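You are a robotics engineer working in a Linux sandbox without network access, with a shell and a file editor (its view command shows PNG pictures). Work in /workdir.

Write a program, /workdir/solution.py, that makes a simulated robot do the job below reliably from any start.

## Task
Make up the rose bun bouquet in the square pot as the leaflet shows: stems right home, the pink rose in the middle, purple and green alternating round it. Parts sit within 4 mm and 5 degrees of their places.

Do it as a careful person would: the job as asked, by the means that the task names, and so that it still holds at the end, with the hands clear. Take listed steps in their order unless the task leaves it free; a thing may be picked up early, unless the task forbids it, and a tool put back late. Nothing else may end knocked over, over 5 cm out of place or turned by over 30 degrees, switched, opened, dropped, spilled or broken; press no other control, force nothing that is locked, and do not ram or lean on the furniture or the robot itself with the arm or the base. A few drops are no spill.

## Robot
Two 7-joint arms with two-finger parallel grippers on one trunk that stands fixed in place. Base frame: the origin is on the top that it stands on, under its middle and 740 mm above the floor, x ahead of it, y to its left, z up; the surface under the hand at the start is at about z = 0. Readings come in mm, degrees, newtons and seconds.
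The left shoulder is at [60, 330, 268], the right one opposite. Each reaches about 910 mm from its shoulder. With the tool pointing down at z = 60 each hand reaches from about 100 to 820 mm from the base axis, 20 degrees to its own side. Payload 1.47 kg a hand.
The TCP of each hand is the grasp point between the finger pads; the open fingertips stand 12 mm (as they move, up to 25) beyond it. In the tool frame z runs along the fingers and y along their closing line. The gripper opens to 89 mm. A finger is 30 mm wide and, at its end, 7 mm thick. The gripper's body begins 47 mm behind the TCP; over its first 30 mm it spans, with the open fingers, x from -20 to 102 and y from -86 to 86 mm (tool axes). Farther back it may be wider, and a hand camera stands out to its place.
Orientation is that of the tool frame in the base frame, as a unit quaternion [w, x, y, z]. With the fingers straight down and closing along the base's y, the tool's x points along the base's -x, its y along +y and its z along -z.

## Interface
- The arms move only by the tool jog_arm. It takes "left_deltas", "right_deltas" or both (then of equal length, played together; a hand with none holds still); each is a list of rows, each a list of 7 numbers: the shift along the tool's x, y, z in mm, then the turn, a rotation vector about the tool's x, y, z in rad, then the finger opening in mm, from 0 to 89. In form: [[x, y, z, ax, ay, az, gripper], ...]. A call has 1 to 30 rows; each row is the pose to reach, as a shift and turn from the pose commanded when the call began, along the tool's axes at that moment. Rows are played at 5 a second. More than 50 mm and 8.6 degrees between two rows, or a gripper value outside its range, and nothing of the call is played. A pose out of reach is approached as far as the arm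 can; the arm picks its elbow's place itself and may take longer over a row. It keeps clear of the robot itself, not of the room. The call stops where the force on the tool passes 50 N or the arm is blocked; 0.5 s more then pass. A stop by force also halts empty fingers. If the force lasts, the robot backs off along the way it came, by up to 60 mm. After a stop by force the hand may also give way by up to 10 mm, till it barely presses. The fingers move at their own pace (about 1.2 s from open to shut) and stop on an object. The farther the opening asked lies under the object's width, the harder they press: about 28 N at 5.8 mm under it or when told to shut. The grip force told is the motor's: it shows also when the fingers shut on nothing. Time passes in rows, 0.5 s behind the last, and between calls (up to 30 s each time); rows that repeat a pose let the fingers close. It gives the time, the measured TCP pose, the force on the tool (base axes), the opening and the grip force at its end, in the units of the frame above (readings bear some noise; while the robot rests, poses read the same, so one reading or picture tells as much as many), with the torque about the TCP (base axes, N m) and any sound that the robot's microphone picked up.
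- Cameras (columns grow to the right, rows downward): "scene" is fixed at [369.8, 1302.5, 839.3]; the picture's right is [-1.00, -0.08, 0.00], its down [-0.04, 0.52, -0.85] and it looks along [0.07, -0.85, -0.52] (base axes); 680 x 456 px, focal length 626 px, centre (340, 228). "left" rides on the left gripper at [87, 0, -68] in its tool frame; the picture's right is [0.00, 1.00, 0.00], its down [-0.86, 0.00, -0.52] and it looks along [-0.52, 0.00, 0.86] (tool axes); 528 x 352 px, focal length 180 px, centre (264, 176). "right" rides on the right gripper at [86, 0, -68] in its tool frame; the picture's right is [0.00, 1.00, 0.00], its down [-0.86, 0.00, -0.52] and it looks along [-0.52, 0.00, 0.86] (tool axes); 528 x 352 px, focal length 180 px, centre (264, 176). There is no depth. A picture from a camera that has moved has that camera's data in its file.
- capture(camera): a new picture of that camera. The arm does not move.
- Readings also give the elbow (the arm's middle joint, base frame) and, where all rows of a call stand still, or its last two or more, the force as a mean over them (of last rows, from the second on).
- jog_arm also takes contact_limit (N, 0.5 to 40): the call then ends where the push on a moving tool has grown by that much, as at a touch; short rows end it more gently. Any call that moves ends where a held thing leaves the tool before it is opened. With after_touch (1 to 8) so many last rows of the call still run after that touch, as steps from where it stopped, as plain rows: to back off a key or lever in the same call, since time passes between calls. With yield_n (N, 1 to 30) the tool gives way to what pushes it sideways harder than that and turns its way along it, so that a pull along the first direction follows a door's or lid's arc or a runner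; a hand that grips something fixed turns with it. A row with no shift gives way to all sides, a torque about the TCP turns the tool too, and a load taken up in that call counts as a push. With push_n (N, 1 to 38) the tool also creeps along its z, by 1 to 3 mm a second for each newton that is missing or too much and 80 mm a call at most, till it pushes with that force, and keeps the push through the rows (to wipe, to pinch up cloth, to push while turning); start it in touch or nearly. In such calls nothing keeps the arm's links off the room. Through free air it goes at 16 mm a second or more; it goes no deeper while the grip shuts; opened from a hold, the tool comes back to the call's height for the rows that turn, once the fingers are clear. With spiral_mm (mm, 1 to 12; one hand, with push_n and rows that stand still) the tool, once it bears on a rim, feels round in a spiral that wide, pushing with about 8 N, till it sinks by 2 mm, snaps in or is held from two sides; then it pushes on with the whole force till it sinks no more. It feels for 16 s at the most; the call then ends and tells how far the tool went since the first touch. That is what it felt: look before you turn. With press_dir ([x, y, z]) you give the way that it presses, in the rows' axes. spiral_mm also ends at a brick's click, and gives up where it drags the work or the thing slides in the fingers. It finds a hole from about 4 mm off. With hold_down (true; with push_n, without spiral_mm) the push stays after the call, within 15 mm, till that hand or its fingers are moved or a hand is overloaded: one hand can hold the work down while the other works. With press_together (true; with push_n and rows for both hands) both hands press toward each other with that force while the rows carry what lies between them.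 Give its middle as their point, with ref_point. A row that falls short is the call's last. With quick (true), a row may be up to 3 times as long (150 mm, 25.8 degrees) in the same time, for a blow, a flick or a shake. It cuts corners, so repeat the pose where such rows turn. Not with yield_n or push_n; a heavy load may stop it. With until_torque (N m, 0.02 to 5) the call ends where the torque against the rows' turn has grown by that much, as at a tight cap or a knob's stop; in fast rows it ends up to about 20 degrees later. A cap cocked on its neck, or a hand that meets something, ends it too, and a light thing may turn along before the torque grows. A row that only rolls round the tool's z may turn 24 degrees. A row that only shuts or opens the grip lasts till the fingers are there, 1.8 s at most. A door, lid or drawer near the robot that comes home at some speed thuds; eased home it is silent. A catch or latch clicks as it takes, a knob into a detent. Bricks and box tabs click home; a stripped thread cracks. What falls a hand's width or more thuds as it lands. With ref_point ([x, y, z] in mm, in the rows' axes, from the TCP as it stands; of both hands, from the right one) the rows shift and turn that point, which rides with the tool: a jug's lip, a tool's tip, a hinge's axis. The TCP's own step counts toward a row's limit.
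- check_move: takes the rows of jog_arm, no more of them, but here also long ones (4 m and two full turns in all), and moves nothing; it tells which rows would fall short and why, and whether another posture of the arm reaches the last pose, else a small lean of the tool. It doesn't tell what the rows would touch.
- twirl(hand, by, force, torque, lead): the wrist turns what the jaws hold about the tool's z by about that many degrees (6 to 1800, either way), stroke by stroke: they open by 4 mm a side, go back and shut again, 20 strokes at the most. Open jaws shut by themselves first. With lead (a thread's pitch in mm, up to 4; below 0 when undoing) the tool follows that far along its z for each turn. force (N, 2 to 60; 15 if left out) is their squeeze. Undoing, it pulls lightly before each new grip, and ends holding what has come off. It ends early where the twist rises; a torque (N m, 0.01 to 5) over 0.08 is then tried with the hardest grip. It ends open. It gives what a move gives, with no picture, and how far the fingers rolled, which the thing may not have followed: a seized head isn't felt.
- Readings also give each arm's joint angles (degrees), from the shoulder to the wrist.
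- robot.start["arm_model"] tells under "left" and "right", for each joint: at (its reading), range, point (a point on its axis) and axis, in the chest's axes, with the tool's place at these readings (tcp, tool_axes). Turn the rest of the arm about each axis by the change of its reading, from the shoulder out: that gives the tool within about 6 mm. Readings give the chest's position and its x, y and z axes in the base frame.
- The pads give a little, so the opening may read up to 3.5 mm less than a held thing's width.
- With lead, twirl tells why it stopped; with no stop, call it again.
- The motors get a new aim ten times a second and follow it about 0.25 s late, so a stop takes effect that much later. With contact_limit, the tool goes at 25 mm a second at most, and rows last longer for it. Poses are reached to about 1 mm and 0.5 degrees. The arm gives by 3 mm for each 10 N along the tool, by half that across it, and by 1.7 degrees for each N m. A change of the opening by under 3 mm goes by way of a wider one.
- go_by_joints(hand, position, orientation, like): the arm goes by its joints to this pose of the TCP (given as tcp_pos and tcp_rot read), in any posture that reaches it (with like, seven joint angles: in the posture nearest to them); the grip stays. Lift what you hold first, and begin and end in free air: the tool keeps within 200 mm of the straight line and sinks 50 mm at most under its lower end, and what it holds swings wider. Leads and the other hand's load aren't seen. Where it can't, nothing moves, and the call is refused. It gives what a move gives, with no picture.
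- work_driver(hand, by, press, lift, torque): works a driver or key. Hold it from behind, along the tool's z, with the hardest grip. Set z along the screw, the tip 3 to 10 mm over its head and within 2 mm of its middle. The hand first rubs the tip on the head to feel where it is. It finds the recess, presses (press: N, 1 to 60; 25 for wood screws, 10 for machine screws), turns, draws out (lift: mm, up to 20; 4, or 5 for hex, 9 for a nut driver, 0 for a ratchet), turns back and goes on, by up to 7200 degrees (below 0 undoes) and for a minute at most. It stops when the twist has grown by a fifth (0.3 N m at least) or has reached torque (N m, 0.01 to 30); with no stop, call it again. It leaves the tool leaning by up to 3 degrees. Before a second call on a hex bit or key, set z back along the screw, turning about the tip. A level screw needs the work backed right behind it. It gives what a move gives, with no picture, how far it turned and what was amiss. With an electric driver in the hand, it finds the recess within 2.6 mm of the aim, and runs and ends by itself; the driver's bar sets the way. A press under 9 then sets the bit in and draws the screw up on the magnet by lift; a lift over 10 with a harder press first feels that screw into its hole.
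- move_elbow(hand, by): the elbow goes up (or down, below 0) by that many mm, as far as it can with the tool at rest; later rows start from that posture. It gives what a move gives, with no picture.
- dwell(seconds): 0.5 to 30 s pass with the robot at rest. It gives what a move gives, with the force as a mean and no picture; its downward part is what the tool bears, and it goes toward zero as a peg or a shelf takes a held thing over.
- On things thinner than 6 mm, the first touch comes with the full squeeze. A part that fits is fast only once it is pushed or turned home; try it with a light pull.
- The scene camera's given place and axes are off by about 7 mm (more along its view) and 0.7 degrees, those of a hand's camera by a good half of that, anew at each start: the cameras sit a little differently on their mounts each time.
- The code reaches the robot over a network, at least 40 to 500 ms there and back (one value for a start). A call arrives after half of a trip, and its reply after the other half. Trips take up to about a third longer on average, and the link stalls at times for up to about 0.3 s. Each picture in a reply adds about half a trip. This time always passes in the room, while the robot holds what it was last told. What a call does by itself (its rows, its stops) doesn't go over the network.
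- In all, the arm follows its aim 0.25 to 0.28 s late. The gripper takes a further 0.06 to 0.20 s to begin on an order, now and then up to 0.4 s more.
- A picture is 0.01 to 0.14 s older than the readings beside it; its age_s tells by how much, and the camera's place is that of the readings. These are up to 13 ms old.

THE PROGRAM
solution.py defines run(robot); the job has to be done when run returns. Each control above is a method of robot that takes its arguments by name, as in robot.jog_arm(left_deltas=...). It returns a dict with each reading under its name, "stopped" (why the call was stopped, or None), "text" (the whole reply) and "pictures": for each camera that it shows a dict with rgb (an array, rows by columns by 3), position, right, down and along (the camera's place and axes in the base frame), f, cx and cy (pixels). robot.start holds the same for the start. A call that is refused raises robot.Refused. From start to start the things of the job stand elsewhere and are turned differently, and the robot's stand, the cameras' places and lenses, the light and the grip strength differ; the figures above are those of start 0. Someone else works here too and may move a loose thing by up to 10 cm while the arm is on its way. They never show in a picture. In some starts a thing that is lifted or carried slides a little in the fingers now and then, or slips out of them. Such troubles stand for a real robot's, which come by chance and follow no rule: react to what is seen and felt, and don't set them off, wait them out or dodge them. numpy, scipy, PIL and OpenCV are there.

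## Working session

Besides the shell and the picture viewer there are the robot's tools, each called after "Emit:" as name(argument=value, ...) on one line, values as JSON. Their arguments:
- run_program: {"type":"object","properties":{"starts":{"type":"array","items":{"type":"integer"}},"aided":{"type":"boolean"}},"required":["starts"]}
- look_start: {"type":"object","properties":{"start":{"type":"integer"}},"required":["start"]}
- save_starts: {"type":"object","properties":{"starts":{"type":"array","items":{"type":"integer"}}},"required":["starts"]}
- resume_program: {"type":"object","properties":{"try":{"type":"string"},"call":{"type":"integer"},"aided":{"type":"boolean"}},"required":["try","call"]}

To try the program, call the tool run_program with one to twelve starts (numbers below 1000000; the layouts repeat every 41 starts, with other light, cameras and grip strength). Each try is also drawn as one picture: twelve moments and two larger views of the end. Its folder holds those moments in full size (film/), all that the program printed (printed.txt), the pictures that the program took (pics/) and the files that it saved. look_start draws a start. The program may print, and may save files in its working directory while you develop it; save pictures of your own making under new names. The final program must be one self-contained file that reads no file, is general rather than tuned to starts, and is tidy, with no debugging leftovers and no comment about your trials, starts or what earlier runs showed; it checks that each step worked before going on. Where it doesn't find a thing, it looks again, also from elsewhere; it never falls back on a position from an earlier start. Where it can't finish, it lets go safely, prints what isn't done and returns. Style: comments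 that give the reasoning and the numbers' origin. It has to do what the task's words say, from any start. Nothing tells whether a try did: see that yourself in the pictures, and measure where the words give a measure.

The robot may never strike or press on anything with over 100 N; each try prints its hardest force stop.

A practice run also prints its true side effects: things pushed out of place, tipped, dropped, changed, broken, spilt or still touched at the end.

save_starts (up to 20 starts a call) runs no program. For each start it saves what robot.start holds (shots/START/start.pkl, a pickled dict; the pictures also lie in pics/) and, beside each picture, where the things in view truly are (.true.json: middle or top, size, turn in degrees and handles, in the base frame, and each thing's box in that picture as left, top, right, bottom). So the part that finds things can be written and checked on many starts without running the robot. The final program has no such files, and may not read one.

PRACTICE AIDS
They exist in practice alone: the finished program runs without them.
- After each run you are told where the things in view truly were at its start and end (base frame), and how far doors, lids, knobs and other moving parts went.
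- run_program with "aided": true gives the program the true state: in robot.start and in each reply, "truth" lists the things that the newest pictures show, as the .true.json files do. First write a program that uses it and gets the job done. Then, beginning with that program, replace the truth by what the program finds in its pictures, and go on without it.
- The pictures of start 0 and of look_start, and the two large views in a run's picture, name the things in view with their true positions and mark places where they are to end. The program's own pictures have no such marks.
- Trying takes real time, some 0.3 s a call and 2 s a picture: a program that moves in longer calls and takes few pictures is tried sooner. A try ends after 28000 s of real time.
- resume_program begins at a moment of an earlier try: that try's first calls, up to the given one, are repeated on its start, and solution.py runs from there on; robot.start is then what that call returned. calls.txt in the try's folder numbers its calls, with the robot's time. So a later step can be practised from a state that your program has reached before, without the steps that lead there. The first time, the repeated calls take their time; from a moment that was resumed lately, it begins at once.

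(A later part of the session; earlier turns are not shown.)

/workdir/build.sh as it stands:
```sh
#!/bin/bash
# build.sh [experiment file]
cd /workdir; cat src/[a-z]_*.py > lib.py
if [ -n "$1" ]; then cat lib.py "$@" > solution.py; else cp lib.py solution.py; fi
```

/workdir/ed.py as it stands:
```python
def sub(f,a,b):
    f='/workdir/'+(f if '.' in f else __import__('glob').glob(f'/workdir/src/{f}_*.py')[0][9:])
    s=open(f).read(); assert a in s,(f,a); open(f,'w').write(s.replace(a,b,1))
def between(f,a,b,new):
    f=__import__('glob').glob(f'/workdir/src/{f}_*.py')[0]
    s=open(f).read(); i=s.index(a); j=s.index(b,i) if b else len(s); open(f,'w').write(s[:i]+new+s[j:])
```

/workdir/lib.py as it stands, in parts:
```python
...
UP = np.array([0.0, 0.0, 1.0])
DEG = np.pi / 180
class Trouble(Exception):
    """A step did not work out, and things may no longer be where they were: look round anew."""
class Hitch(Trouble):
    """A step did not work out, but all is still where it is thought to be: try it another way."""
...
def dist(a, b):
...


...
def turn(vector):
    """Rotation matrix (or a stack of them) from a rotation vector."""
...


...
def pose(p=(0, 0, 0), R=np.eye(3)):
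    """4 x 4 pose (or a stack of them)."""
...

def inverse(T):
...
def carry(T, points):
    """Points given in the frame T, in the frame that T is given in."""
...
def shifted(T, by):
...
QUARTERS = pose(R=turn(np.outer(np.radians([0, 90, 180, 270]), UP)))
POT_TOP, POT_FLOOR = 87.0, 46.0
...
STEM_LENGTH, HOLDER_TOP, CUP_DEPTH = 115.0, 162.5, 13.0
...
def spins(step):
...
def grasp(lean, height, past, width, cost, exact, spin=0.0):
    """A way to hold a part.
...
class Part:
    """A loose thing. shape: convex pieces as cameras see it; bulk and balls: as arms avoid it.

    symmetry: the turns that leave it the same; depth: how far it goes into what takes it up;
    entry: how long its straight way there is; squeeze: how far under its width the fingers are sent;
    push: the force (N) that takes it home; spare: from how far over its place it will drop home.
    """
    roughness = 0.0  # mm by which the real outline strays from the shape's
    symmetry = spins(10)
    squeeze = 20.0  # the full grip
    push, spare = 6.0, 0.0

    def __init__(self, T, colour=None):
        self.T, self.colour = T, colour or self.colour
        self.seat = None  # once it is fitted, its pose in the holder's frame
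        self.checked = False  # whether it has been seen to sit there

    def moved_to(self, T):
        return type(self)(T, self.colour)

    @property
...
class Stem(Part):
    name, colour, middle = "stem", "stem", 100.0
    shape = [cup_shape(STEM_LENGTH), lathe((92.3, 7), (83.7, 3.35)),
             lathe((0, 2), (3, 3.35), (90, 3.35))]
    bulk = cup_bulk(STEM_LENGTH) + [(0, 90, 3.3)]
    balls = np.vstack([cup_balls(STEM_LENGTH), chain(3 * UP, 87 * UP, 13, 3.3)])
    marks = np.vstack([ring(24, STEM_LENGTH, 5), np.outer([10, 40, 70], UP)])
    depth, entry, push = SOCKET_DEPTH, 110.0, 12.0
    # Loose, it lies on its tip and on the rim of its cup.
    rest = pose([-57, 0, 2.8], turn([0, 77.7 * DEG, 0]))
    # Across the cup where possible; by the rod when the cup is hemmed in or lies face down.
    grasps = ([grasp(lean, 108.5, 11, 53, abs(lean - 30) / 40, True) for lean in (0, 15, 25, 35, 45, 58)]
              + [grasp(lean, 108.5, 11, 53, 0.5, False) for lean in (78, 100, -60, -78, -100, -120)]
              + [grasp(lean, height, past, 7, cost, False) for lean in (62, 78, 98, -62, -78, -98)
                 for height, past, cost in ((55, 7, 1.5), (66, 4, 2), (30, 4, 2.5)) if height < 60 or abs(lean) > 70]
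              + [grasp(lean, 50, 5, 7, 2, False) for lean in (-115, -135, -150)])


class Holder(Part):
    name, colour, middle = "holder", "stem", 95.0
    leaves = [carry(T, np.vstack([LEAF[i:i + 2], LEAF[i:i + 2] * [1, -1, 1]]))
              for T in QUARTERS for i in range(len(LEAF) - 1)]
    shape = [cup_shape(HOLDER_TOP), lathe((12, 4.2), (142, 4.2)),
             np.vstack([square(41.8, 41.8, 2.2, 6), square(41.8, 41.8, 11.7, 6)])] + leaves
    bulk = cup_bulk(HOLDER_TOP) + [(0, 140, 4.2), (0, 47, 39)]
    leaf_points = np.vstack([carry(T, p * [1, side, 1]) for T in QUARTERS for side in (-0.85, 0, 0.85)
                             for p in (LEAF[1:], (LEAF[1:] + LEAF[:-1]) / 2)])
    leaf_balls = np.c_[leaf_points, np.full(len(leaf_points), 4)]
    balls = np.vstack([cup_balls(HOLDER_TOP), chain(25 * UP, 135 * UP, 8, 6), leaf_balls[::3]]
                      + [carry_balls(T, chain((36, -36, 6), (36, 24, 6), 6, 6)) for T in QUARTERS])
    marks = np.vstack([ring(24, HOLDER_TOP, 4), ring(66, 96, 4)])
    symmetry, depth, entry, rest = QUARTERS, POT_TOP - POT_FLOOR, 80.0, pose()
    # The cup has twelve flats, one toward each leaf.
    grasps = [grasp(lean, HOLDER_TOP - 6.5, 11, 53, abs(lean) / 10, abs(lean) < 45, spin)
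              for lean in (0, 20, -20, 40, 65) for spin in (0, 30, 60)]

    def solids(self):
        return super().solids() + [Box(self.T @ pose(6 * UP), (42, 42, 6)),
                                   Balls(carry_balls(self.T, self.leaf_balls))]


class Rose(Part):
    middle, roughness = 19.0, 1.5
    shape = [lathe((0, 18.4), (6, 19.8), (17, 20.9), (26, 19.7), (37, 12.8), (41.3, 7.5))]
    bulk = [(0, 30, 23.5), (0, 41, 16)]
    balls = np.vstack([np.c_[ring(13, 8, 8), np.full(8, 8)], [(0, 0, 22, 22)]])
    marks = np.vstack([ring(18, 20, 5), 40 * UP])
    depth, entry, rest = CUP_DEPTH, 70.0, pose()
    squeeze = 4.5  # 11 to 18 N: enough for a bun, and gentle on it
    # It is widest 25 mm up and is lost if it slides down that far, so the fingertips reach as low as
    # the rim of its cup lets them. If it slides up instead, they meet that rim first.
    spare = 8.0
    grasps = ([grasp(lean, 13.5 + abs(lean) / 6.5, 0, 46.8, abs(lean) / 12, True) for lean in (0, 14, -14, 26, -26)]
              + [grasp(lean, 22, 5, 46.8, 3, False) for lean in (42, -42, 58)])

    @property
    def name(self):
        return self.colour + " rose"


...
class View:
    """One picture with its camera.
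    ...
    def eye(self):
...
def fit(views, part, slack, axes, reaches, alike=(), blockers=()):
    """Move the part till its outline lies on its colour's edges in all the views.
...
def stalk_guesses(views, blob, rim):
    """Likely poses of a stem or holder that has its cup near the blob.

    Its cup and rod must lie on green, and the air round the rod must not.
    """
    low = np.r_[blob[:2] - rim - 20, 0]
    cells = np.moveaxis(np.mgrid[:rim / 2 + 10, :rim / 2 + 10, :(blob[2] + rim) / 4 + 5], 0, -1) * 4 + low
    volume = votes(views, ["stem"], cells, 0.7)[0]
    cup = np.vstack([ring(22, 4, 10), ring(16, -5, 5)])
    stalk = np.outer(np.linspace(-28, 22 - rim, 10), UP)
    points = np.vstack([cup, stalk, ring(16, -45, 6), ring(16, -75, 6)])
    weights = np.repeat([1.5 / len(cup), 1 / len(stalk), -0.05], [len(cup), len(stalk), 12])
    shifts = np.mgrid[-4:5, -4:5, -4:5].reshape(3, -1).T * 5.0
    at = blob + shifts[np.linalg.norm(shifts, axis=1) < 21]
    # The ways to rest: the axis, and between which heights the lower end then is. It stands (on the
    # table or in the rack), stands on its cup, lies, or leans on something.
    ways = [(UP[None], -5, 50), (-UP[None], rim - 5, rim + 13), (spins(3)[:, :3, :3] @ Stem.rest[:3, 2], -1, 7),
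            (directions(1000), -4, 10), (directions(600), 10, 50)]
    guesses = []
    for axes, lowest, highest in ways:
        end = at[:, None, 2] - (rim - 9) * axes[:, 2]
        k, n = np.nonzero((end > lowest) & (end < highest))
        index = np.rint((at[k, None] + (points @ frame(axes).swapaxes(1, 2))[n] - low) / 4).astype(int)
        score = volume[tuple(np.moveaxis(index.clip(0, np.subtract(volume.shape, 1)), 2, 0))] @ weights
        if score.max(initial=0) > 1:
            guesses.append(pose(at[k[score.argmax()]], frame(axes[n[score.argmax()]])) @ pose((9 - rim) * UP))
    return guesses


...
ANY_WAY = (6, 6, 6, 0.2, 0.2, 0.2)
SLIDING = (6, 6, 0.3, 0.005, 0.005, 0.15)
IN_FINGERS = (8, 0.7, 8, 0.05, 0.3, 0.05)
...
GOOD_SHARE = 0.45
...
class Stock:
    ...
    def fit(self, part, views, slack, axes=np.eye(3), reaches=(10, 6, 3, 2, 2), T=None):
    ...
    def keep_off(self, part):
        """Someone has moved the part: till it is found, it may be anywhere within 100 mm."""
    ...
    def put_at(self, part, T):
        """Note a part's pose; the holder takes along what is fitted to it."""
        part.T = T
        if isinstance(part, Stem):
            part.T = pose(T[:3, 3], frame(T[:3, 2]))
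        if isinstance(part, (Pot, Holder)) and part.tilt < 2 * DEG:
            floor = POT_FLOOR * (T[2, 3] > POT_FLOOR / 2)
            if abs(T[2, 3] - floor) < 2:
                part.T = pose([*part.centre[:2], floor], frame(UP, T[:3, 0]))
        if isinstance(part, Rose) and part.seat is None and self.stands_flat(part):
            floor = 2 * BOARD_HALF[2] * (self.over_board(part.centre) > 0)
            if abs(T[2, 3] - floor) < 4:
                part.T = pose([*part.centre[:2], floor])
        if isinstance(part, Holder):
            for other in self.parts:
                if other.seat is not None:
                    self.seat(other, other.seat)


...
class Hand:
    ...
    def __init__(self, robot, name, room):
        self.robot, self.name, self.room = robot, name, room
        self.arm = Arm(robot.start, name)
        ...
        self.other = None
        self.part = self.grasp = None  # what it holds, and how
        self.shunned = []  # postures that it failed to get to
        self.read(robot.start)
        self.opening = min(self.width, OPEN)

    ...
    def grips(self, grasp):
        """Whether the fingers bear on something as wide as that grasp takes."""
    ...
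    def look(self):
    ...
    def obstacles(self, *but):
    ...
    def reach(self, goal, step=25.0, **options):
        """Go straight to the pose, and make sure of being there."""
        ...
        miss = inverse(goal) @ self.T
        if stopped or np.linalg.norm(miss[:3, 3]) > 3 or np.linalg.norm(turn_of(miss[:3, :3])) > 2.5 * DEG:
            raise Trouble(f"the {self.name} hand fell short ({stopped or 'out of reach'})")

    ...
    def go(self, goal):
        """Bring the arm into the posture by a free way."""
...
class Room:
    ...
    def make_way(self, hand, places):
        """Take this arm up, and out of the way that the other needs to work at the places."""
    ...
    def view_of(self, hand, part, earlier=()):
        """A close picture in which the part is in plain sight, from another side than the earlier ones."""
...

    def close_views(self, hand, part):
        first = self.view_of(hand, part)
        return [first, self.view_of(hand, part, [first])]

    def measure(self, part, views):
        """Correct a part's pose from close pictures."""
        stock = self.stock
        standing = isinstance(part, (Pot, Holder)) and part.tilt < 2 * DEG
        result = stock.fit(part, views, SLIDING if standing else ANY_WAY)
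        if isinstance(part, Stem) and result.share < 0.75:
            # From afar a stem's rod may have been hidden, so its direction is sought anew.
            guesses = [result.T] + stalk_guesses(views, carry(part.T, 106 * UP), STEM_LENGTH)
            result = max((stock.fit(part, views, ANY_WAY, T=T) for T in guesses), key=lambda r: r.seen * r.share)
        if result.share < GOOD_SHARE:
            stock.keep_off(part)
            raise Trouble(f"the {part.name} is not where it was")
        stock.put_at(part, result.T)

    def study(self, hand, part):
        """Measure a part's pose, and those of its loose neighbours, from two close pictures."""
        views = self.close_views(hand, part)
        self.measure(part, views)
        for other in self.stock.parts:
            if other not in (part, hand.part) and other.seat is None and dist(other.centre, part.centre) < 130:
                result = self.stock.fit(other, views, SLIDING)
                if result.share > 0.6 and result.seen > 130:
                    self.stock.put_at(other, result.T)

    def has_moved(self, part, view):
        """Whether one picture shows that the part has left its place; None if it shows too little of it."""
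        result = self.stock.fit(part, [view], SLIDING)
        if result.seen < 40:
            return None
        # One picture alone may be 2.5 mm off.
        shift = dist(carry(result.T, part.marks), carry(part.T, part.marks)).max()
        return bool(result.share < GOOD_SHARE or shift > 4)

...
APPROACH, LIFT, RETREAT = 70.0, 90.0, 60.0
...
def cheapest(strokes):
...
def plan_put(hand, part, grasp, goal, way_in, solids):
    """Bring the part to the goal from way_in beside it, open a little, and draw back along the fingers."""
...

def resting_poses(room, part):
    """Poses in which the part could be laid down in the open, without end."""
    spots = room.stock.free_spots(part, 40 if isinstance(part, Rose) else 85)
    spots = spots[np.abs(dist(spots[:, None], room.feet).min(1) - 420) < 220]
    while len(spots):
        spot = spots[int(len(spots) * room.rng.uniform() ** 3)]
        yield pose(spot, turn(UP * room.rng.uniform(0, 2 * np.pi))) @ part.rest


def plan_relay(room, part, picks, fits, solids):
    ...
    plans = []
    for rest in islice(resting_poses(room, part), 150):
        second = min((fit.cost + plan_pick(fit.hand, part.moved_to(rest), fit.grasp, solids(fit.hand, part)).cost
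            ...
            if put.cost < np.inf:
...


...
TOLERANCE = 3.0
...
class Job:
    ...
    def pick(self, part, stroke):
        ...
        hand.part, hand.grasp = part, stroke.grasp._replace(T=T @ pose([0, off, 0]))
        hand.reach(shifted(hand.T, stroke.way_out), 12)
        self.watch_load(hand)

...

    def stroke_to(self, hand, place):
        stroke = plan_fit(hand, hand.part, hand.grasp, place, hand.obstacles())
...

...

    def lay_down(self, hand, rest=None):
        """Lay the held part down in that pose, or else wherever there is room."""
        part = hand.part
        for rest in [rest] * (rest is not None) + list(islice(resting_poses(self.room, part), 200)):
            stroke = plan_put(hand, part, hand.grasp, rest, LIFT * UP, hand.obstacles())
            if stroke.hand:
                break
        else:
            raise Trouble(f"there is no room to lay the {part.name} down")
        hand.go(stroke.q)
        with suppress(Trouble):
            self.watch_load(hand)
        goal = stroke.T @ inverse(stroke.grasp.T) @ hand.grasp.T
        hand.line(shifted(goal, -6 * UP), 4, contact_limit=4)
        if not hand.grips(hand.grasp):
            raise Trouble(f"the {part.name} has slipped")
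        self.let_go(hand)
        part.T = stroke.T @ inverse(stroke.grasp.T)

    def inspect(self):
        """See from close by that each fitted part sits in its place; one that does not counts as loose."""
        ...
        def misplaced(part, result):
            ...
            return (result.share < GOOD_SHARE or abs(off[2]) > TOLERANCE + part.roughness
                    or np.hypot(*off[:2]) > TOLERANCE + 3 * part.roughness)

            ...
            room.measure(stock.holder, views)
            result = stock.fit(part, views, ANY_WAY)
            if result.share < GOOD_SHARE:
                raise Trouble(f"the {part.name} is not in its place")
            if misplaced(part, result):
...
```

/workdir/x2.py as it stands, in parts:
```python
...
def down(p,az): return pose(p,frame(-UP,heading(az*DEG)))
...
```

```bash
cd /workdir; python3 - <<'E'
from ed import *
# parts
sub('c','''    rest = pose([-57, 0, 2.8], turn([0, 77.7 * DEG, 0]))''','''    rests = [pose([-57, 0, 2.8], turn([0, 77.7 * DEG, 0]))]''')
sub('c','''    symmetry, depth, entry, rest = QUARTERS, POT_TOP - POT_FLOOR, 80.0, pose()''','''    symmetry, depth, entry = QUARTERS, POT_TOP - POT_FLOOR, 80.0''')
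sub('c','''    depth, entry, rest = CUP_DEPTH, 70.0, pose()''','''    depth, entry = CUP_DEPTH, 70.0
    # Where the hand cannot stand it quite upright, it is let go on the edge of its base and rights itself.
    rests = [pose(), pose(5.7 * UP, turn([0, 18 * DEG, 0]))]
    # Fallen over, it lies on its side or on its upper petals, or stands on its head.
    tumbles = np.vstack([spins(15) @ pose(R=turn([0, tilt * DEG, 0])) for tilt in (75, 115)]
                        + [pose(R=turn([0, np.pi, 0]))[None]])''')
sub('c','''[grasp(lean, 22, 5, 46.8, 3, False) for lean in (42, -42, 58)])''','''[grasp(lean, 24, 8, 46.8, 3, False) for lean in (42, -42, 58, -58, -72, -130)])''')
sub('c','''    push: the force (N) that takes it home; spare: from how far over its place it will drop home.
''','''    push: the force (N) that takes it home; spare: from how far over its place it will drop home;
    rests: the poses in which it can be laid down.
''')
sub('c','''    push, spare = 6.0, 0.0
''','''    push, spare = 6.0, 0.0
    rests = [pose()]
''')
sub('f','Stem.rest[:3, 2]','Stem.rests[0][:3, 2]')
sub('g','if abs(T[2, 3] - floor) < 4:','if abs(T[2, 3] - floor) < 7:')
sub('k','''    while len(spots):
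        spot = spots[int(len(spots) * room.rng.uniform() ** 3)]
        yield pose(spot, turn(UP * room.rng.uniform(0, 2 * np.pi))) @ part.rest''','''    for k in range(200 * bool(len(spots))):
        spot = spots[int(len(spots) * room.rng.uniform() ** 3)]
        yield pose(spot, turn(UP * room.rng.uniform(0, 2 * np.pi))) @ part.rests[k // 50 % len(part.rests)]''')
sub('k','''in the open, without end."""''','''in the open."""''')
sub('k','islice(resting_poses(room, part), 150)','resting_poses(room, part)')
# hand
sub('h','np.linalg.norm(miss[:3, 3]) > 3 or','np.linalg.norm(miss[:3, 3]) > 5 or')
sub('h','''        self.part = self.grasp = None  # what it holds, and how
''','''        self.part = self.grasp = None  # what it holds, and how
        self.bias = np.eye(4)  # the pose that this part seems to have, in the frame of the one that it has
''')
# room
between('j','    def close_views','    def study','''    def close_views(self, hand, part):
        """Two close pictures of a part, or four of a rose that does not look upright in those."""
        views = [self.view_of(hand, part)]
        views.append(self.view_of(hand, part, views))
        if isinstance(part, Rose) and (part.tilt > 35 * DEG or self.stock.fit(part, views, ANY_WAY).share < 0.87):
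            for _ in range(2):
                with suppress(Hitch):
                    views.append(self.view_of(hand, part, views))
        return views

    def seek(self, part, views):
        """Fit a part to close pictures. From afar its direction may have been misjudged, so others are tried."""
        stock = self.stock
        standing = isinstance(part, (Pot, Holder)) and part.tilt < 2 * DEG
        result = stock.fit(part, views, SLIDING if standing else ANY_WAY)
        if isinstance(part, Stem) and part.seat is None and result.share < 0.75:
            guesses = [result.T] + stalk_guesses(views, carry(part.T, 106 * UP), STEM_LENGTH)
            return max((stock.fit(part, views, ANY_WAY, T=T) for T in guesses), key=lambda r: r.seen * r.share)
        if isinstance(part, Rose) and len(views) > 2:
            turned = np.vstack([[np.eye(4)], Rose.tumbles]) @ pose(-part.middle * UP)
            others = (stock.fit(part, views, ANY_WAY, reaches=(5, 3, 2), T=T)
                      for T in pose(part.moved_to(result.T).centre) @ turned)
            # Most roses stand, so a fallen one has to fit clearly better.
            return max([result, *others], key=lambda r: r.share + 0.06 * (r.T[2, 2] > 0.8))
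        return result

    def measure(self, part, views):
        """Correct a part's pose from close pictures."""
        result = self.seek(part, views)
        if not part.fits(result):
            self.stock.keep_off(part)
            raise Trouble(f"the {part.name} is not where it was")
        self.stock.put_at(part, result.T)

''')
sub('j','''        # One picture alone may be 2.5 mm off.
''','''        # One picture alone may be 2.5 mm off.
''')
sub('j','result.share < GOOD_SHARE or shift > 4)','result.share < GOOD_SHARE or shift > 4 + part.roughness)')
sub('j','if not part.fits(result):','if result.share < GOOD_SHARE + 0.1 * part.roughness:')
# job
between('m','''        hand.reach(shifted(hand.T, stroke.way_out), 12)''','''    def stroke_to''','''        hand.bias = np.eye(4)
        if part.roughness:
            # The turn of its petals makes it seem up to 5 mm off; that is noted before it can slide.
            view = hand.look()
            hand.bias = hand.grasp.T @ inverse(view.tool) @ self.fit_load(hand, view)[1].T
        hand.reach(shifted(hand.T, stroke.way_out), 12)
        self.watch_load(hand)

    def fit_load(self, hand, view):
        """The pose in which the held part should appear in the hand's own picture, and the fit to that picture."""
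        T = view.tool @ inverse(hand.grasp.T) @ hand.bias
        # Nothing of the robot comes between the camera and what the fingers hold.
        return T, self.stock.fit(hand.part, [View(view.picture, view.camera)], IN_FINGERS, view.tool[:3, :3], T=T)

    def watch_load(self, hand, least=0.0):
        """Take a picture, and see in it how the part lies in the fingers now. Returns the view.

        A shift by less than least (mm) is put down to the picture.
        """
        part, view = hand.part, hand.look()
        expected, result = self.fit_load(hand, view)
        if not hand.grips(hand.grasp) or result.share < GOOD_SHARE:
            raise Trouble(f"the {part.name} has slipped")
        if dist(part.moved_to(result.T).centre, part.moved_to(expected).centre) > max(least, part.roughness):
            part.T = result.T @ inverse(hand.bias)
            hand.grasp = hand.grasp._replace(T=inverse(part.T) @ view.tool)
        return view

''')
between('m','    def lay_down','        with suppress(Trouble):\n            self.watch_load','''    def lay_down(self, hand, rest=None):
        """Lay the held part down in that pose, or else wherever there is room."""
        part = hand.part

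        def strokes(rests):
            found = (plan_put(hand, part, hand.grasp, rest, LIFT * UP, hand.obstacles()) for rest in rests)
            return (stroke for stroke in found if stroke.hand)

        stroke = cheapest(strokes([] if rest is None else [rest]))
        if not stroke.hand:
            self.room.make_way(hand.other, [part.centre])
            stroke = cheapest(islice(strokes(resting_poses(self.room, part)), 6))
        if not stroke.hand:
            raise Hitch(f"there is no room to lay the {part.name} down")
        hand.go(stroke.q)
''')
sub('m','''        part.T = stroke.T @ inverse(stroke.grasp.T)

    def inspect''','''        self.stock.put_at(part, stroke.T @ inverse(stroke.grasp.T))

    def inspect''')
sub('m','''            result = stock.fit(part, views, ANY_WAY)
            if result.share < GOOD_SHARE:
                raise Trouble(f"the {part.name} is not in its place")''','''            result = room.seek(part, views)
            if result.share < GOOD_SHARE:
                raise Trouble(f"the {part.name} is not in its place")''')
sub('m','''                    or np.hypot(*off[:2]) > TOLERANCE + 3 * part.roughness)''','''                    or np.hypot(*off[:2]) > TOLERANCE + 2 * part.roughness or result.T[:3, 2] @ part.T[:3, 2] < 0.9)''')
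E
grep -n "rest\b" t2.py; ./build.sh dev.py; python3 -c "import solution"
```

```text
23:        else: out.append(f"{step[0][0]}{pl.cost:.0f}{pl.pick.hand.name[0]}{np.degrees(np.arctan2(-pl.pick.grasp.T[2,0],-pl.pick.grasp.T[2,2])):.0f}{'r' if pl.pick.grasp.width<10 else ''}{'>' if pl.rest is not None else ''}")
24:        if pl.rest is not None: pl.part.T=pl.rest
```

Emit:
run_program(starts=[26,0], aided=true)

```text
start 26: the program ran to its end; ended at 649 s after 281 calls; force stops 0; side effects: none; picture: runs/015_start26/film.png
truly, at the start (base frame, mm): square gift pot middle [264.0, 85.0, 44.0], turned -51.0 degrees; stem holder middle [278.0, 321.0, 82.0], turned 163.0 degrees; pink steamed rose middle [399.0, -222.0, 29.0], turned -93.0 degrees; cupped stem middle [503.0, 478.0, 15.0], turned 19.0 degrees; purple steamed rose middle [137.0, -27.0, 21.0], turned 33.0 degrees; cupped stem middle [572.0, 166.0, 15.0], turned -160.0 degrees; green steamed rose middle [347.0, -294.0, 29.0], turned -23.0 degrees; cupped stem middle [454.0, 261.0, 66.0], turned -91.0 degrees; purple steamed rose middle [450.0, -150.0, 29.0], turned 47.0 degrees; cupped stem middle [452.0, 179.0, 66.0], turned -91.0 degrees; green steamed rose middle [441.0, -299.0, 29.0], turned 117.0 degrees; bun board middle [399.0, -222.0, 4.0], turned -93.0 degrees; leaflet middle [652.0, -165.0, 133.0], turned -84.0 degrees
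truly, at the end (base frame, mm): square gift pot middle [264.0, 85.0, 44.0], turned -51.0 degrees; stem holder middle [264.0, 86.0, 128.0], turned 129.0 degrees; pink steamed rose middle [399.0, -222.0, 29.0], turned -93.0 degrees; cupped stem middle [223.0, 91.0, 114.0], turned -103.0 degrees; purple steamed rose middle [137.0, -27.0, 21.0], turned 33.0 degrees; cupped stem middle [306.0, 82.0, 114.0], turned -75.0 degrees; green steamed rose middle [271.0, 155.0, 173.0], turned 48.0 degrees; cupped stem middle [260.0, 44.0, 114.0], turned 33.0 degrees; purple steamed rose middle [450.0, -150.0, 29.0], turned 47.0 degrees; cupped stem middle [269.0, 128.0, 114.0], turned 70.0 degrees; green steamed rose middle [441.0, -299.0, 29.0], turned 117.0 degrees; stem rack middle [455.0, 305.0, 20.0], turned -91.0 degrees
[255] Setback: the right hand cannot get a look at the green rose.
[256] Setback: the right hand cannot get a look at the green rose.
[257] Setback: the right hand cannot get a look at the green rose.
[258] Setback: the right hand cannot get a look at the green rose.
[259] Setback: the right hand cannot get a look at the green rose.
[260] Setback: the right hand cannot get a look at the green rose.
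[261] Setback: the right hand cannot get a look at the green rose.
[262] Setback: the right hand cannot get a look at the green rose.
[263] Setback: the right hand cannot get a look at the green rose.
[264] Setback: the right hand cannot get a look at the green rose.
[265] Setback: the right hand cannot get a look at the green rose.
[266] Setback: the right hand cannot get a look at the green rose.
[267] Setback: the right hand cannot get a look at the green rose.
[268] Setback: the right hand cannot get a look at the green rose.
[269] Setback: the right hand cannot get a look at the green rose.
[270] Setback: the right hand cannot get a look at the green rose.
[271] Setback: the right hand cannot get a look at the green rose.
[272] Setback: the right hand cannot get a look at the green rose.
[273] Setback: the right hand cannot get a look at the green rose.
[274] Setback: the right hand cannot get a look at the green rose.
[275] Setback: the right hand cannot get a look at the green rose.
[276] Setback: the right hand cannot get a look at the green rose.
[277] Setback: the right hand cannot get a look at the green rose.
[278] Setback: the right hand cannot get a look at the green rose.
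[279] Setback: the right hand cannot get a look at the green rose.
[281] Not done: 1 x green rose, 2 x purple rose, 1 x pink rose.
cpu 253

start 0: the program ran to its end; ended at 1663 s after 959 calls; force stops 0; side effects: none; picture: runs/015_start0/film.png
truly, at the start (base frame, mm): square gift pot middle [346.0, 177.0, 44.0], turned 163.0 degrees; stem holder middle [498.0, 368.0, 82.0], turned -129.0 degrees; pink steamed rose middle [240.0, -54.0, 29.0], turned -129.0 degrees; cupped stem middle [774.0, 354.0, 15.0], turned 153.0 degrees; purple steamed rose middle [208.0, 25.0, 29.0], turned 84.0 degrees; cupped stem middle [792.0, 177.0, 15.0], turned 39.0 degrees; green steamed rose middle [117.0, -48.0, 25.0], turned 58.0 degrees; cupped stem middle [655.0, 148.0, 15.0], turned -13.0 degrees; purple steamed rose middle [335.0, -37.0, 29.0], turned -37.0 degrees; cupped stem middle [558.0, 29.0, 15.0], turned 42.0 degrees; green steamed rose middle [229.0, -142.0, 29.0], turned 81.0 degrees; leaflet middle [437.0, -232.0, 133.0], turned -127.0 degrees; stem rack middle [624.0, 249.0, 20.0], turned -145.0 degrees; bun board middle [240.0, -54.0, 4.0], turned -129.0 degrees
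truly, at the end (base frame, mm): square gift pot middle [346.0, 177.0, 44.0], turned 163.0 degrees; stem holder middle [346.0, 177.0, 128.0], turned 73.0 degrees; pink steamed rose middle [347.0, 180.0, 217.0], turned -161.0 degrees; cupped stem middle [327.0, 215.0, 114.0], turned -136.0 degrees; purple steamed rose middle [406.0, 211.0, 173.0], turned 149.0 degrees; cupped stem middle [383.0, 198.0, 114.0], turned -29.0 degrees; green steamed rose middle [380.0, 117.0, 173.0], turned 82.0 degrees; cupped stem middle [309.0, 158.0, 114.0], turned 163.0 degrees; purple steamed rose middle [286.0, 146.0, 173.0], turned 11.0 degrees; cupped stem middle [366.0, 140.0, 114.0], turned 179.0 degrees; green steamed rose middle [315.0, 238.0, 173.0], turned -139.0 degrees; leaflet middle [436.0, -233.0, 133.0], turned -127.0 degrees
[72] Setback: the left hand fell short (stopped in row 8 (left hand): the held thing left the tool; the commanded pose is now the measured one).
[73] Setback: the left hand has lost its load.
[183] Setback: the stem does not go into its place.
[323] Setback: the stem does not go into its place.
[450] Setback: there is no way to get a stem into its place.
[721] Setback: the left hand fell short (stopped in row 8 (left hand): the held thing left the tool; the commanded pose is now the measured one).
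[722] Setback: the left hand has lost its load.
[791] Setback: the green rose does not sit right.
[800] Setback: there is no way to get a green rose into its place.
[959] The bouquet is made up.
cpu 197
```

```bash
cd /workdir; grep -v '  pic' runs/015_start0/trace.txt | cut -c1-210 | sed -n 1,170p
```

```text
[51] survey -> 18 views, walls 2, missing [] hol[499. 368.  95.] pot[346. 178.  50.] ste[820. 146.  23.] ste[646. 108.  23.] ste[587.  -1.  23.] ste[769. 395.  24.] gre[117. -47.  22.] gre[ 227. -141.   27.] pu
[51] inspect 
[51] plan_transfer -> holder [498.5 368.5  95. ] cost 4.6 left -0/53 open 71 direct 1.1s
[59]     fit pot 2 S 0.56/519 moved [ 0.5 -0.8 -0.3] 0.2 err [ 0.4 -0.2 -0.6] tilt 0.1/0
[64]     fit holder 2 S 0.92/825 moved [-0.  0. -0.] 0.3 err [ 0.5  0.5 -0.3] tilt 0.2/0
[64] plan_transfer -> holder [498.5 368.5  95. ] cost 4.7 left -0/53 open 71 direct 1.0s
[64] pick 
[68]     fit holder 1 S 0.95/223 moved [ 0.2 -0.3 -0.1] 0.1 err [ 0.7  0.3 -0.4] tilt 0.1/0
[69]    jog_arm left [500.2, 368.9, 167.0] F [-0.1, -1.2, -0.5] w 70.5 0.0 
[70]     fit holder 1 S 0.95/328 moved [-0.1 -0.6  0.2] 0.2 err [ 0.4 -0.  -0.1] tilt 0.2/0
[72]    jog_arm left [499.4, 367.7, 248.4] F [-0.5, -1.2, 1.7] w 32.8 0.1 ['stopped in row 8 (left hand): the held thing left the tool; the commanded pose is now the measured one']
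[72] PRINT Setback: the left hand fell short (stopped in row 8 (left hand): the held thing left the tool; the commanded pose is now the measured one).
[73] PRINT Setback: the left hand has lost its load.
[107] survey -> 14 views, walls 2, missing [] hol[506. 367.  95.] pot[346. 178.  50.] ste[645. 108.  24.] ste[769. 395.  25.] ste[819. 147.  24.] ste[586.  -1.  24.] gre[117. -47.  22.] gre[ 228. -141.   27.] p
[107] inspect 
[107] plan_transfer -> holder [506.3 366.6  95.3] cost 4.7 left -0/53 open 71 direct 1.1s
[113]     fit pot 2 S 0.64/448 moved [ 0.5 -1.1 -0.2] 0.6 err [ 0.3 -0.3 -0.5] tilt 0.2/0
[118]     fit holder 2 S 0.82/771 moved [-0.1 -0.2 -0.6] 0.1 err [ 0.2  0.4 -0.5] tilt 0.1/0
[118] plan_transfer -> holder [506.2 366.4  95. ] cost 4.7 left -0/53 open 71 direct 1.0s
[118] pick 
[122]     fit holder 1 S 0.95/219 moved [ 0.5 -0.1 -0. ] 0.1 err [ 0.7  0.4 -0.3] tilt 0.1/0
[123]    jog_arm left [505.6, 365.7, 166.9] F [-0.3, 0.2, -0.2] w 70.6 0.0 
[124]     fit holder 1 S 0.95/334 moved [ 0.4 -0.3  0.2] 0.1 err [ 0.6  0.1 -0.1] tilt 0.1/0
[127]     fit holder 1 H 0.89/320 moved [ 0.  -0.1  0.7] 0.3 err [0.8 0.2 0.8] tilt 0.1/0
[127] fit 
[129]     fit holder 1 H 0.86/338 moved [-0.5 -0.  -1.5] 0.8 err [ 0.2  0.1 -0.1] tilt 0.8/0
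[129]     fit pot 1 S 0.86/58 moved [-0.4  0.8 -0. ] 0.1 err [-0.1  0.5 -0.5] tilt 0.0/0
[129] insert 
[131]    jog_arm left [347.0, 177.0, 267.0] F [-0.1, 0.0, -1.1] w 53.7 28.0 
[132]     fit holder 1 H 0.88/338 moved [-0.2  0.1  0.1] 0.2 err [-0.   0.1 -0.4] tilt 0.1/1
[132]     fit pot 1 S 0.78/59 moved [-1.6 -0.1  0. ] 0.6 err [-1.3 -0.5 -0.5] tilt 0.0/0
[134]    jog_arm left [348.5, 177.1, 213.5] F [-0.7, -0.5, -0.1] w 53.7 28.2 ['stopped in row 18 (left hand): touch']
[136] inspect 
[140]     fit holder 2 S 0.95/480 moved [ 1.   0.6 -0.1] 0.4 err [ 0.3 -0.7 -0.4] tilt 0.1/0
[140]     fit holder 2 S 0.95/480 moved [ 0.   0.  -0.1] 0.1 err [ 0.3 -0.7 -0.4] tilt 0.1/0
[140] plan_transfer -> stem [768.5 395.3  24.5] cost 6.2 left 58/53 open 71 direct 2.3s
[145]     fit stem 2 A 0.97/341 moved [ 0.   0.3 -1. ] 1.7 err [ 0.2  0.7 -1.2] tilt 76.8/78
[145] plan_transfer -> stem [768.6 395.7  23.5] cost 6.4 left 58/53 open 71 direct 0.7s
[145] pick 
[148]     fit stem 1 S 0.98/157 moved [ 0.1 -0.4  0. ] 0.0 err [ 0.3  0.3 -1.2] tilt 76.9/78
[149]    jog_arm left [767.6, 407.8, 36.9] F [-0.4, 0.3, 0.4] w 71.0 0.1 
[150]     fit stem 1 S 0.92/247 moved [0.3 0.1 0.1] 0.3 err [ 0.3  0.7 -1.1] tilt 76.9/78
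[153]     fit stem 1 H 0.98/257 moved [-0.2 -0.8  0. ] 1.3 err [-0.2 -0.1 -0.6] tilt 77.4/77
[153] fit 
[157]     fit stem 1 H 0.95/259 moved [-1.  -2.  -1.1] 3.1 err [ 0.7 -0.9 -0.1] tilt 25.6/25
[157]     fit holder 1 S 0.91/53 moved [-1.1 -2.4 -0. ] 0.4 err [-0.8 -3.1 -0.3] tilt 0.0/0
[157] insert 
[159]    jog_arm left [383.4, 100.6, 206.2] F [0.0, -1.3, -0.7] w 53.2 28.0 
[160]     fit stem 1 H 0.95/255 moved [-0.  -0.1 -0. ] 0.3 err [ 0.3 -0.4 -0.6] tilt 22.5/22
[160]     fit holder 1 S 0.43/375 moved [-0.  -0.7  0.2] 0.8 err [ 0.2 -1.5 -0.1] tilt 0.0/0
[167]     fit holder 2 S 0.92/559 moved [-0.3  0.  -0. ] 0.1 err [ 0.  -0.7 -0.3] tilt 0.1/0
[167] insert 
[170]    jog_arm left [382.4, 100.5, 206.5] F [-0.6, -0.1, 0.0] w 53.2 27.9 
[171]     fit stem 1 H 0.94/248 moved [-0.1  0.  -0.1] 0.1 err [-0.2 -0.7 -0.3] tilt 22.4/22
[171]     fit holder 1 S 0.43/368 moved [-0.1 -0.8  0.1] 1.0 err [-0.1 -1.5 -0.2] tilt 0.1/0
[178]     fit holder 2 S 0.90/702 moved [ 0.2 -0.3  0.1] 0.1 err [ 0.3 -1.  -0.2] tilt 0.1/0
[178] insert 
[181]    jog_arm left [381.8, 99.2, 207.6] F [-0.2, 0.0, -0.6] w 51.8 27.9 
[182]     fit stem 1 H 0.93/233 moved [-0.2 -2.   1.4] 4.6 err [-0.  -0.5 -0.4] tilt 26.4/26
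[182]     fit holder 1 S 0.43/374 moved [-0.3 -0.6  0.1] 0.9 err [-0.1 -1.5 -0.2] tilt 0.2/0
[183] PRINT Setback: the stem does not go into its place.
[184] lay_down 
[187]     fit stem 1 H 0.87/252 moved [0.  1.6 1.8] 4.7 err [ 0.1 -0.4 -0.2] tilt 72.8/73
[188]    jog_arm left [540.1, 695.3, 32.7] F [-0.3, -0.4, 1.2] w 51.8 27.4 ['stopped in row 25 (left hand): touch']
[229]     fit stem 4 A 0.77/277 moved [-2.2 -3.4  1.3] 1.9 err [-0.2  0.4  0.7] tilt 77.3/78
[229]     fit stem 4 A 0.76/278 moved [-2.  -3.5  1.5] 2.7 err [-0.2  0.4  0.7] tilt 77.3/78
[229]     fit stem 4 A 0.77/278 moved [-2.   1.2 -7.5] 2.0 err [-0.2  0.1  1.5] tilt 76.9/78
[229] survey -> 14 views, walls 2, missing [] hol*[347. 178. 141.] pot*[347. 178.  50.] ste[645. 109.  24.] ste[532. 683.  25.] ste[819. 147.  24.] ste[586.  -1.  24.] gre[117. -47.  23.] gre[ 228. -141.   27.]
[229] inspect 
[236]     fit holder 2 S 0.91/473 moved [-0.2 -0.7  0.1] 0.2 err [-0.5 -1.  -0.2] tilt 0.1/0
[236]     fit holder 2 S 0.91/473 moved [-0.   0.   0.1] 0.1 err [-0.5 -1.  -0.2] tilt 0.1/0
[236] plan_transfer -> stem [531.5 682.7  25. ] cost 5.5 left 58/53 open 71 direct 2.3s
[242]     fit stem 2 A 0.87/315 moved [ 0.3  0.5 -1.8] 3.7 err [ 0.1  0.9 -0.9] tilt 77.5/78
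[242] plan_transfer -> stem [531.8 683.3  23.3] cost 5.5 left 58/53 open 71 direct 0.5s
[242] pick 
[246]     fit stem 1 S 0.98/166 moved [-0.2 -0.6 -0. ] 0.0 err [-0.1  0.2 -0.9] tilt 77.6/78
[247]    jog_arm left [532.9, 695.7, 35.4] F [0.8, 0.4, 0.4] w 70.6 0.0 
[248]     fit stem 1 S 0.94/262 moved [-0.2 -0.2  0. ] 0.1 err [-0.1  0.7 -0.9] tilt 77.5/78
[251]     fit stem 1 H 0.93/257 moved [-0.3 -0.3  0.3] 1.0 err [ 0.9  0.4 -1.2] tilt 76.7/78
[251] fit 
[253]     fit stem 1 H 0.92/260 moved [ 1.   2.4 -1.8] 3.4 err [ 0.6  0.1 -1.1] tilt 25.6/26
[253]     fit holder 1 S 0.00/0 moved [0. 0. 0.] 0.0 err [-0.5 -1.  -0.3] tilt 0.0/0
[258]     fit holder 2 S 0.96/513 moved [0.8 0.7 0.1] 0.2 err [ 0.3 -0.3 -0.2] tilt 0.2/0
[258] insert 
[262]    jog_arm left [311.3, 252.3, 207.1] F [-1.0, -0.6, 0.1] w 52.9 27.7 
[263]     fit stem 1 H 0.93/245 moved [-0.1 -0.2  0.1] 0.3 err [ 0.4  0.7 -0.9] tilt 22.5/22
[263]     fit holder 1 S 0.61/375 moved [ 0.3  2.  -0.4] 0.6 err [ 0.7  1.7 -0.7] tilt 0.3/0
[265]    jog_arm left [318.2, 238.2, 167.1] F [0.4, 1.0, 0.1] w 52.5 28.0 ['stopped in row 15 (left hand): touch']
[266]    jog_arm left [319.7, 238.4, 166.5] F [-1.8, 3.8, 11.3] w 52.5 27.2 
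[268] inspect 
[273]     fit holder 2 S 0.93/434 moved [ 0.3 -0.5 -0.1] 0.2 err [ 0.7  0.2 -0.4] tilt 0.1/0
[273]     fit stem 2 A 1.00/124 moved [ 0.3  0.3 -1.6] 1.2 err [ 0.8  0.1 -1.3] tilt 22.3/22
[273]     fit holder 2 A 0.94/442 moved [-0.  -0.  -0.2] 0.2 err [ 0.7  0.2 -0.5] tilt 0.2/0
[273] plan_transfer -> stem [645.3 108.6  24.3] cost 7.2 left 58/53 open 71 direct 2.0s
[278]     fit stem 2 A 1.00/339 moved [ 0.3 -0.9 -0.3] 2.2 err [0.8 0.  0. ] tilt 77.7/78
[278]     fit stem 2 S 1.00/207 moved [ 0.2 -0.4  0. ] 0.3 err [ 0.1 -0.2 -0.1] tilt 77.1/78
[278] plan_transfer -> stem [645.6 107.7  24. ] cost 7.2 left 58/53 open 71 direct 0.8s
[278] pick 
[281]     fit stem 1 S 0.98/166 moved [ 0.2 -0.1  0. ] 0.0 err [ 0.9 -0.1  0. ] tilt 77.7/78
[282]    jog_arm left [644.7, 95.6, 36.4] F [-0.2, 0.4, -0.5] w 71.0 0.2 
[283]     fit stem 1 S 1.00/259 moved [-0.1 -0.2  0.2] 0.2 err [ 0.8 -0.2  0.3] tilt 77.9/78
[286]     fit stem 1 H 0.96/249 moved [0.6 1.1 1.8] 1.0 err [0.4 0.2 1.3] tilt 77.7/77
[286] fit 
[289]     fit stem 1 H 0.96/262 moved [0.2 0.2 0.1] 0.4 err [ 0.4 -1.4 -0.8] tilt 22.8/23
[289]     fit holder 1 S 0.00/0 moved [0. 0. 0.] 0.0 err [ 0.7  0.2 -0.3] tilt 0.0/0
[294]     fit holder 2 S 0.92/430 moved [-0.3  0.1 -0.2] 0.2 err [ 0.4  0.2 -0.5] tilt 0.1/0
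[294] insert 
[298]    jog_arm left [274.1, 132.9, 205.4] F [0.0, -0.1, -0.9] w 51.8 27.4 
[299]     fit stem 1 H 0.92/210 moved [ 0.1 -0.6  1.7] 3.2 err [-0.3 -0.6 -0.7] tilt 25.4/26
[299]     fit holder 1 S 0.49/372 moved [-0.7 -1.5 -0.2] 3.1 err [-0.3 -1.2 -0.5] tilt 0.1/0
[306]     fit holder 2 S 0.95/458 moved [ 0.4 -0.  -0.1] 0.3 err [ 0.8  0.2 -0.4] tilt 0.1/0
[306] insert 
[310]    jog_arm left [274.8, 132.3, 205.5] F [-0.4, -0.1, -0.3] w 51.8 27.5 
[311]     fit stem 1 H 0.94/205 moved [ 0.1 -0.8  1.5] 3.2 err [ 0.3 -0.8 -0.9] tilt 25.4/25
[311]     fit holder 1 S 0.47/373 moved [-1.  -1.4 -0.2] 3.5 err [-0.1 -1.2 -0.5] tilt 0.1/0
[318]     fit holder 2 S 0.96/491 moved [ 0.1 -0.3 -0.3] 0.1 err [ 0.9 -0.  -0.6] tilt 0.1/0
[318] insert 
[321]    jog_arm left [275.0, 132.8, 205.7] F [-0.2, 0.4, -0.1] w 51.8 27.8 
[322]     fit stem 1 H 0.95/214 moved [-1.5 -3.5  3.3] 5.6 err [ 0.2 -1.  -1. ] tilt 28.0/28
[322]     fit holder 1 S 0.51/354 moved [-1.3 -1.4 -0.2] 3.5 err [-0.4 -1.4 -0.5] tilt 0.1/0
[323] PRINT Setback: the stem does not go into its place.
[324] lay_down 
[328]     fit stem 1 H 0.93/258 moved [-0.3  0.3  0.9] 0.5 err [-0.1  0.6  0.4] tilt 77.3/78
[329]    jog_arm left [500.7, 410.5, 32.7] F [0.0, -0.1, 0.6] w 51.8 27.6 ['stopped in row 25 (left hand): touch']
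[365] survey -> 14 views, walls 2, missing [] hol*[347. 178. 141.] pot*[347. 178.  50.] ste*[320. 228. 154.] ste[819. 146.  24.] ste[ 222. -489.   67.] ste[495. 422.  24.] gre[117. -48.  22.] gre[ 228. -141.   
[365] inspect 
[370]     fit holder 2 S 0.95/400 moved [ 0.3 -0.5  0.1] 0.3 err [ 0.4  0.1 -0.2] tilt 0.2/0
[370]     fit holder 2 S 0.95/401 moved [ 0.  -0.   0.1] 0.2 err [ 0.4  0.1 -0.2] tilt 0.2/0
[370]     fit stem 2 A 0.87/111 moved [ 2.1 -0.4  1.1] 3.0 err [ 3.8 -1.1  1.8] tilt 23.9/22
[375]     fit holder 2 S 0.88/451 moved [ 0.4 -0.4  0.1] 0.3 err [ 0.8 -0.3 -0.2] tilt 0.2/0
[375]     fit stem 2 A 0.95/108 moved [ 0.7  0.8 -1.1] 1.4 err [ 0.6  0.4 -1.1] tilt 21.4/22
[375]     fit holder 2 A 0.91/450 moved [-0.   0.1  0.2] 0.4 err [ 0.8 -0.2 -0.1] tilt 0.4/0
[375] plan_transfer -> stem [494.6 422.2  24.5] cost 5.1 left 35/53 open 71 direct 2.0s
[380]     fit stem 2 A 0.98/373 moved [ 0.5 -0.6  0. ] 2.2 err [ 0.9 -0.   0.4] tilt 77.6/78
[380] plan_transfer -> stem [495.1 421.5  24.5] cost 4.9 left 35/53 open 71 direct 0.8s
[380] pick 
[383]     fit stem 1 S 0.99/140 moved [-0.2 -0.  -0. ] 0.2 err [ 0.6 -0.1  0.4] tilt 77.6/78
[384]    jog_arm left [509.5, 413.1, 33.7] F [0.7, -0.2, 0.0] w 70.3 0.0 
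[385]     fit stem 1 S 0.96/215 moved [-0.3 -0.1  0. ] 0.1 err [ 0.5 -0.2  0.4] tilt 77.6/78
[388]     fit stem 1 H 0.92/212 moved [-1.3  0.6 -0.2] 1.0 err [ 0.1  0.3 -0.6] tilt 77.5/78
[388] fit 
[390]     fit stem 1 H 0.92/211 moved [0.2 0.3 0. ] 0.2 err [ 0.6  0.3 -0.3] tilt 22.8/23
[390]     fit holder 1 S 0.97/133 moved [-1.1  0.1 -0.1] 0.2 err [-0.2 -0.2 -0.4] tilt 0.1/0
[390] insert 
[392]    jog_arm left [274.2, 132.8, 210.6] F [-0.3, -0.6, -1.2] w 54.0 28.2 
[393]     fit stem 1 H 0.85/116 moved [0.6 0.8 0.1] 0.6 err [0.7 1.8 0.1] tilt 22.6/22
[393]     fit holder 1 S 0.65/270 moved [-1.1 -0.5  0. ] 0.2 err [-0.3 -0.8 -0.3] tilt 0.0/0
[395]    jog_arm left [287.2, 140.3, 173.1] F [-2.3, -0.6, -0.8] w 54.0 28.2 ['stopped in row 13 (left hand): touch']
[396]    jog_arm left [290.6, 139.6, 168.7] F [-5.0, 0.0, 12.9] w 54.0 27.7 
[398] inspect 
[402]     fit holder 2 S 0.85/452 moved [-0.1  0.3  0.2] 0.3 err [ 0.6 -0.  -0.1] tilt 0.2/0
[402]     fit stem 2 A 0.94/94 moved [ 0.9 -1.5 -1.2] 1.3 err [ 0.5 -0.3 -1.2] tilt 21.3/21
[402]     fit holder 2 A 0.86/450 moved [-0.1 -0.1  0.5] 0.3 err [ 0.5 -0.1  0.2] tilt 0.3/0
[402]     fit stem 2 A 0.92/95 moved [-0.1  0.1 -0.2] 1.7 err [ 0.2 -1.5  0.2] tilt 23.1/22
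[402] plan_transfer -> stem [819.2 146.3  23.6] cost 10.4 left 100/53 open 71 relay [606.9 574.    2.8] 3.4s
[408]     fit stem 2 A 0.98/365 moved [-0.2 -0.3  0.6] 2.0 err [0.1 0.6 0. ] tilt 77.5/78
[408] plan_transfer -> stem [819.  146.   24.2] cost 10.7 left -100/53 open 71 relay [414.6 310.3   2.8] 1.7s
[408] pick 
[411]     fit stem 1 S 1.00/145 moved [-0.3 -0.2 -0. ] 0.2 err [-0.2  0.5  0. ] tilt 77.6/78
[412]    jog_arm left [821.2, 142.4, 37.5] F [0.1, 0.9, -0.4] w 70.7 0.1 
[413]     fit stem 1 S 0.89/144 moved [-0.5 -0.2  0. ] 0.1 err [-0.4  0.4  0.1] tilt 77.5/78
[416]     fit stem 1 H 0.83/195 moved [-0.2  0.2  0.9] 1.3 err [-0.2 -0.4  0.9] tilt 78.9/78
[416] lay_down 
[418]     fit stem 1 H 0.86/195 moved [ 0.  -0.   0.2] 0.4 err [ 0.4 -0.4  1.5] tilt 77.5/77
[419]    jog_arm left [405.2, 412.0, 37.2] F [1.3, 0.3, -0.2] w 54.0 28.3 ['stopped in row 24 (left hand): touch']
[421] inspect 
[421] plan_transfer -> stem [405.  407.5  24.1] cost 5.0 left 35/53 open 71 direct 1.5s
[426]     fit stem 2 A 0.94/321 moved [ 0.8 -1.  -0.2] 0.6 err [ 0.1  0.2 -0.2] tilt 77.5/78
[426] plan_transfer -> stem [405.8 406.5  23.9] cost 4.9 left 35/53 open 71 direct 0.7s
[426] pick 
```

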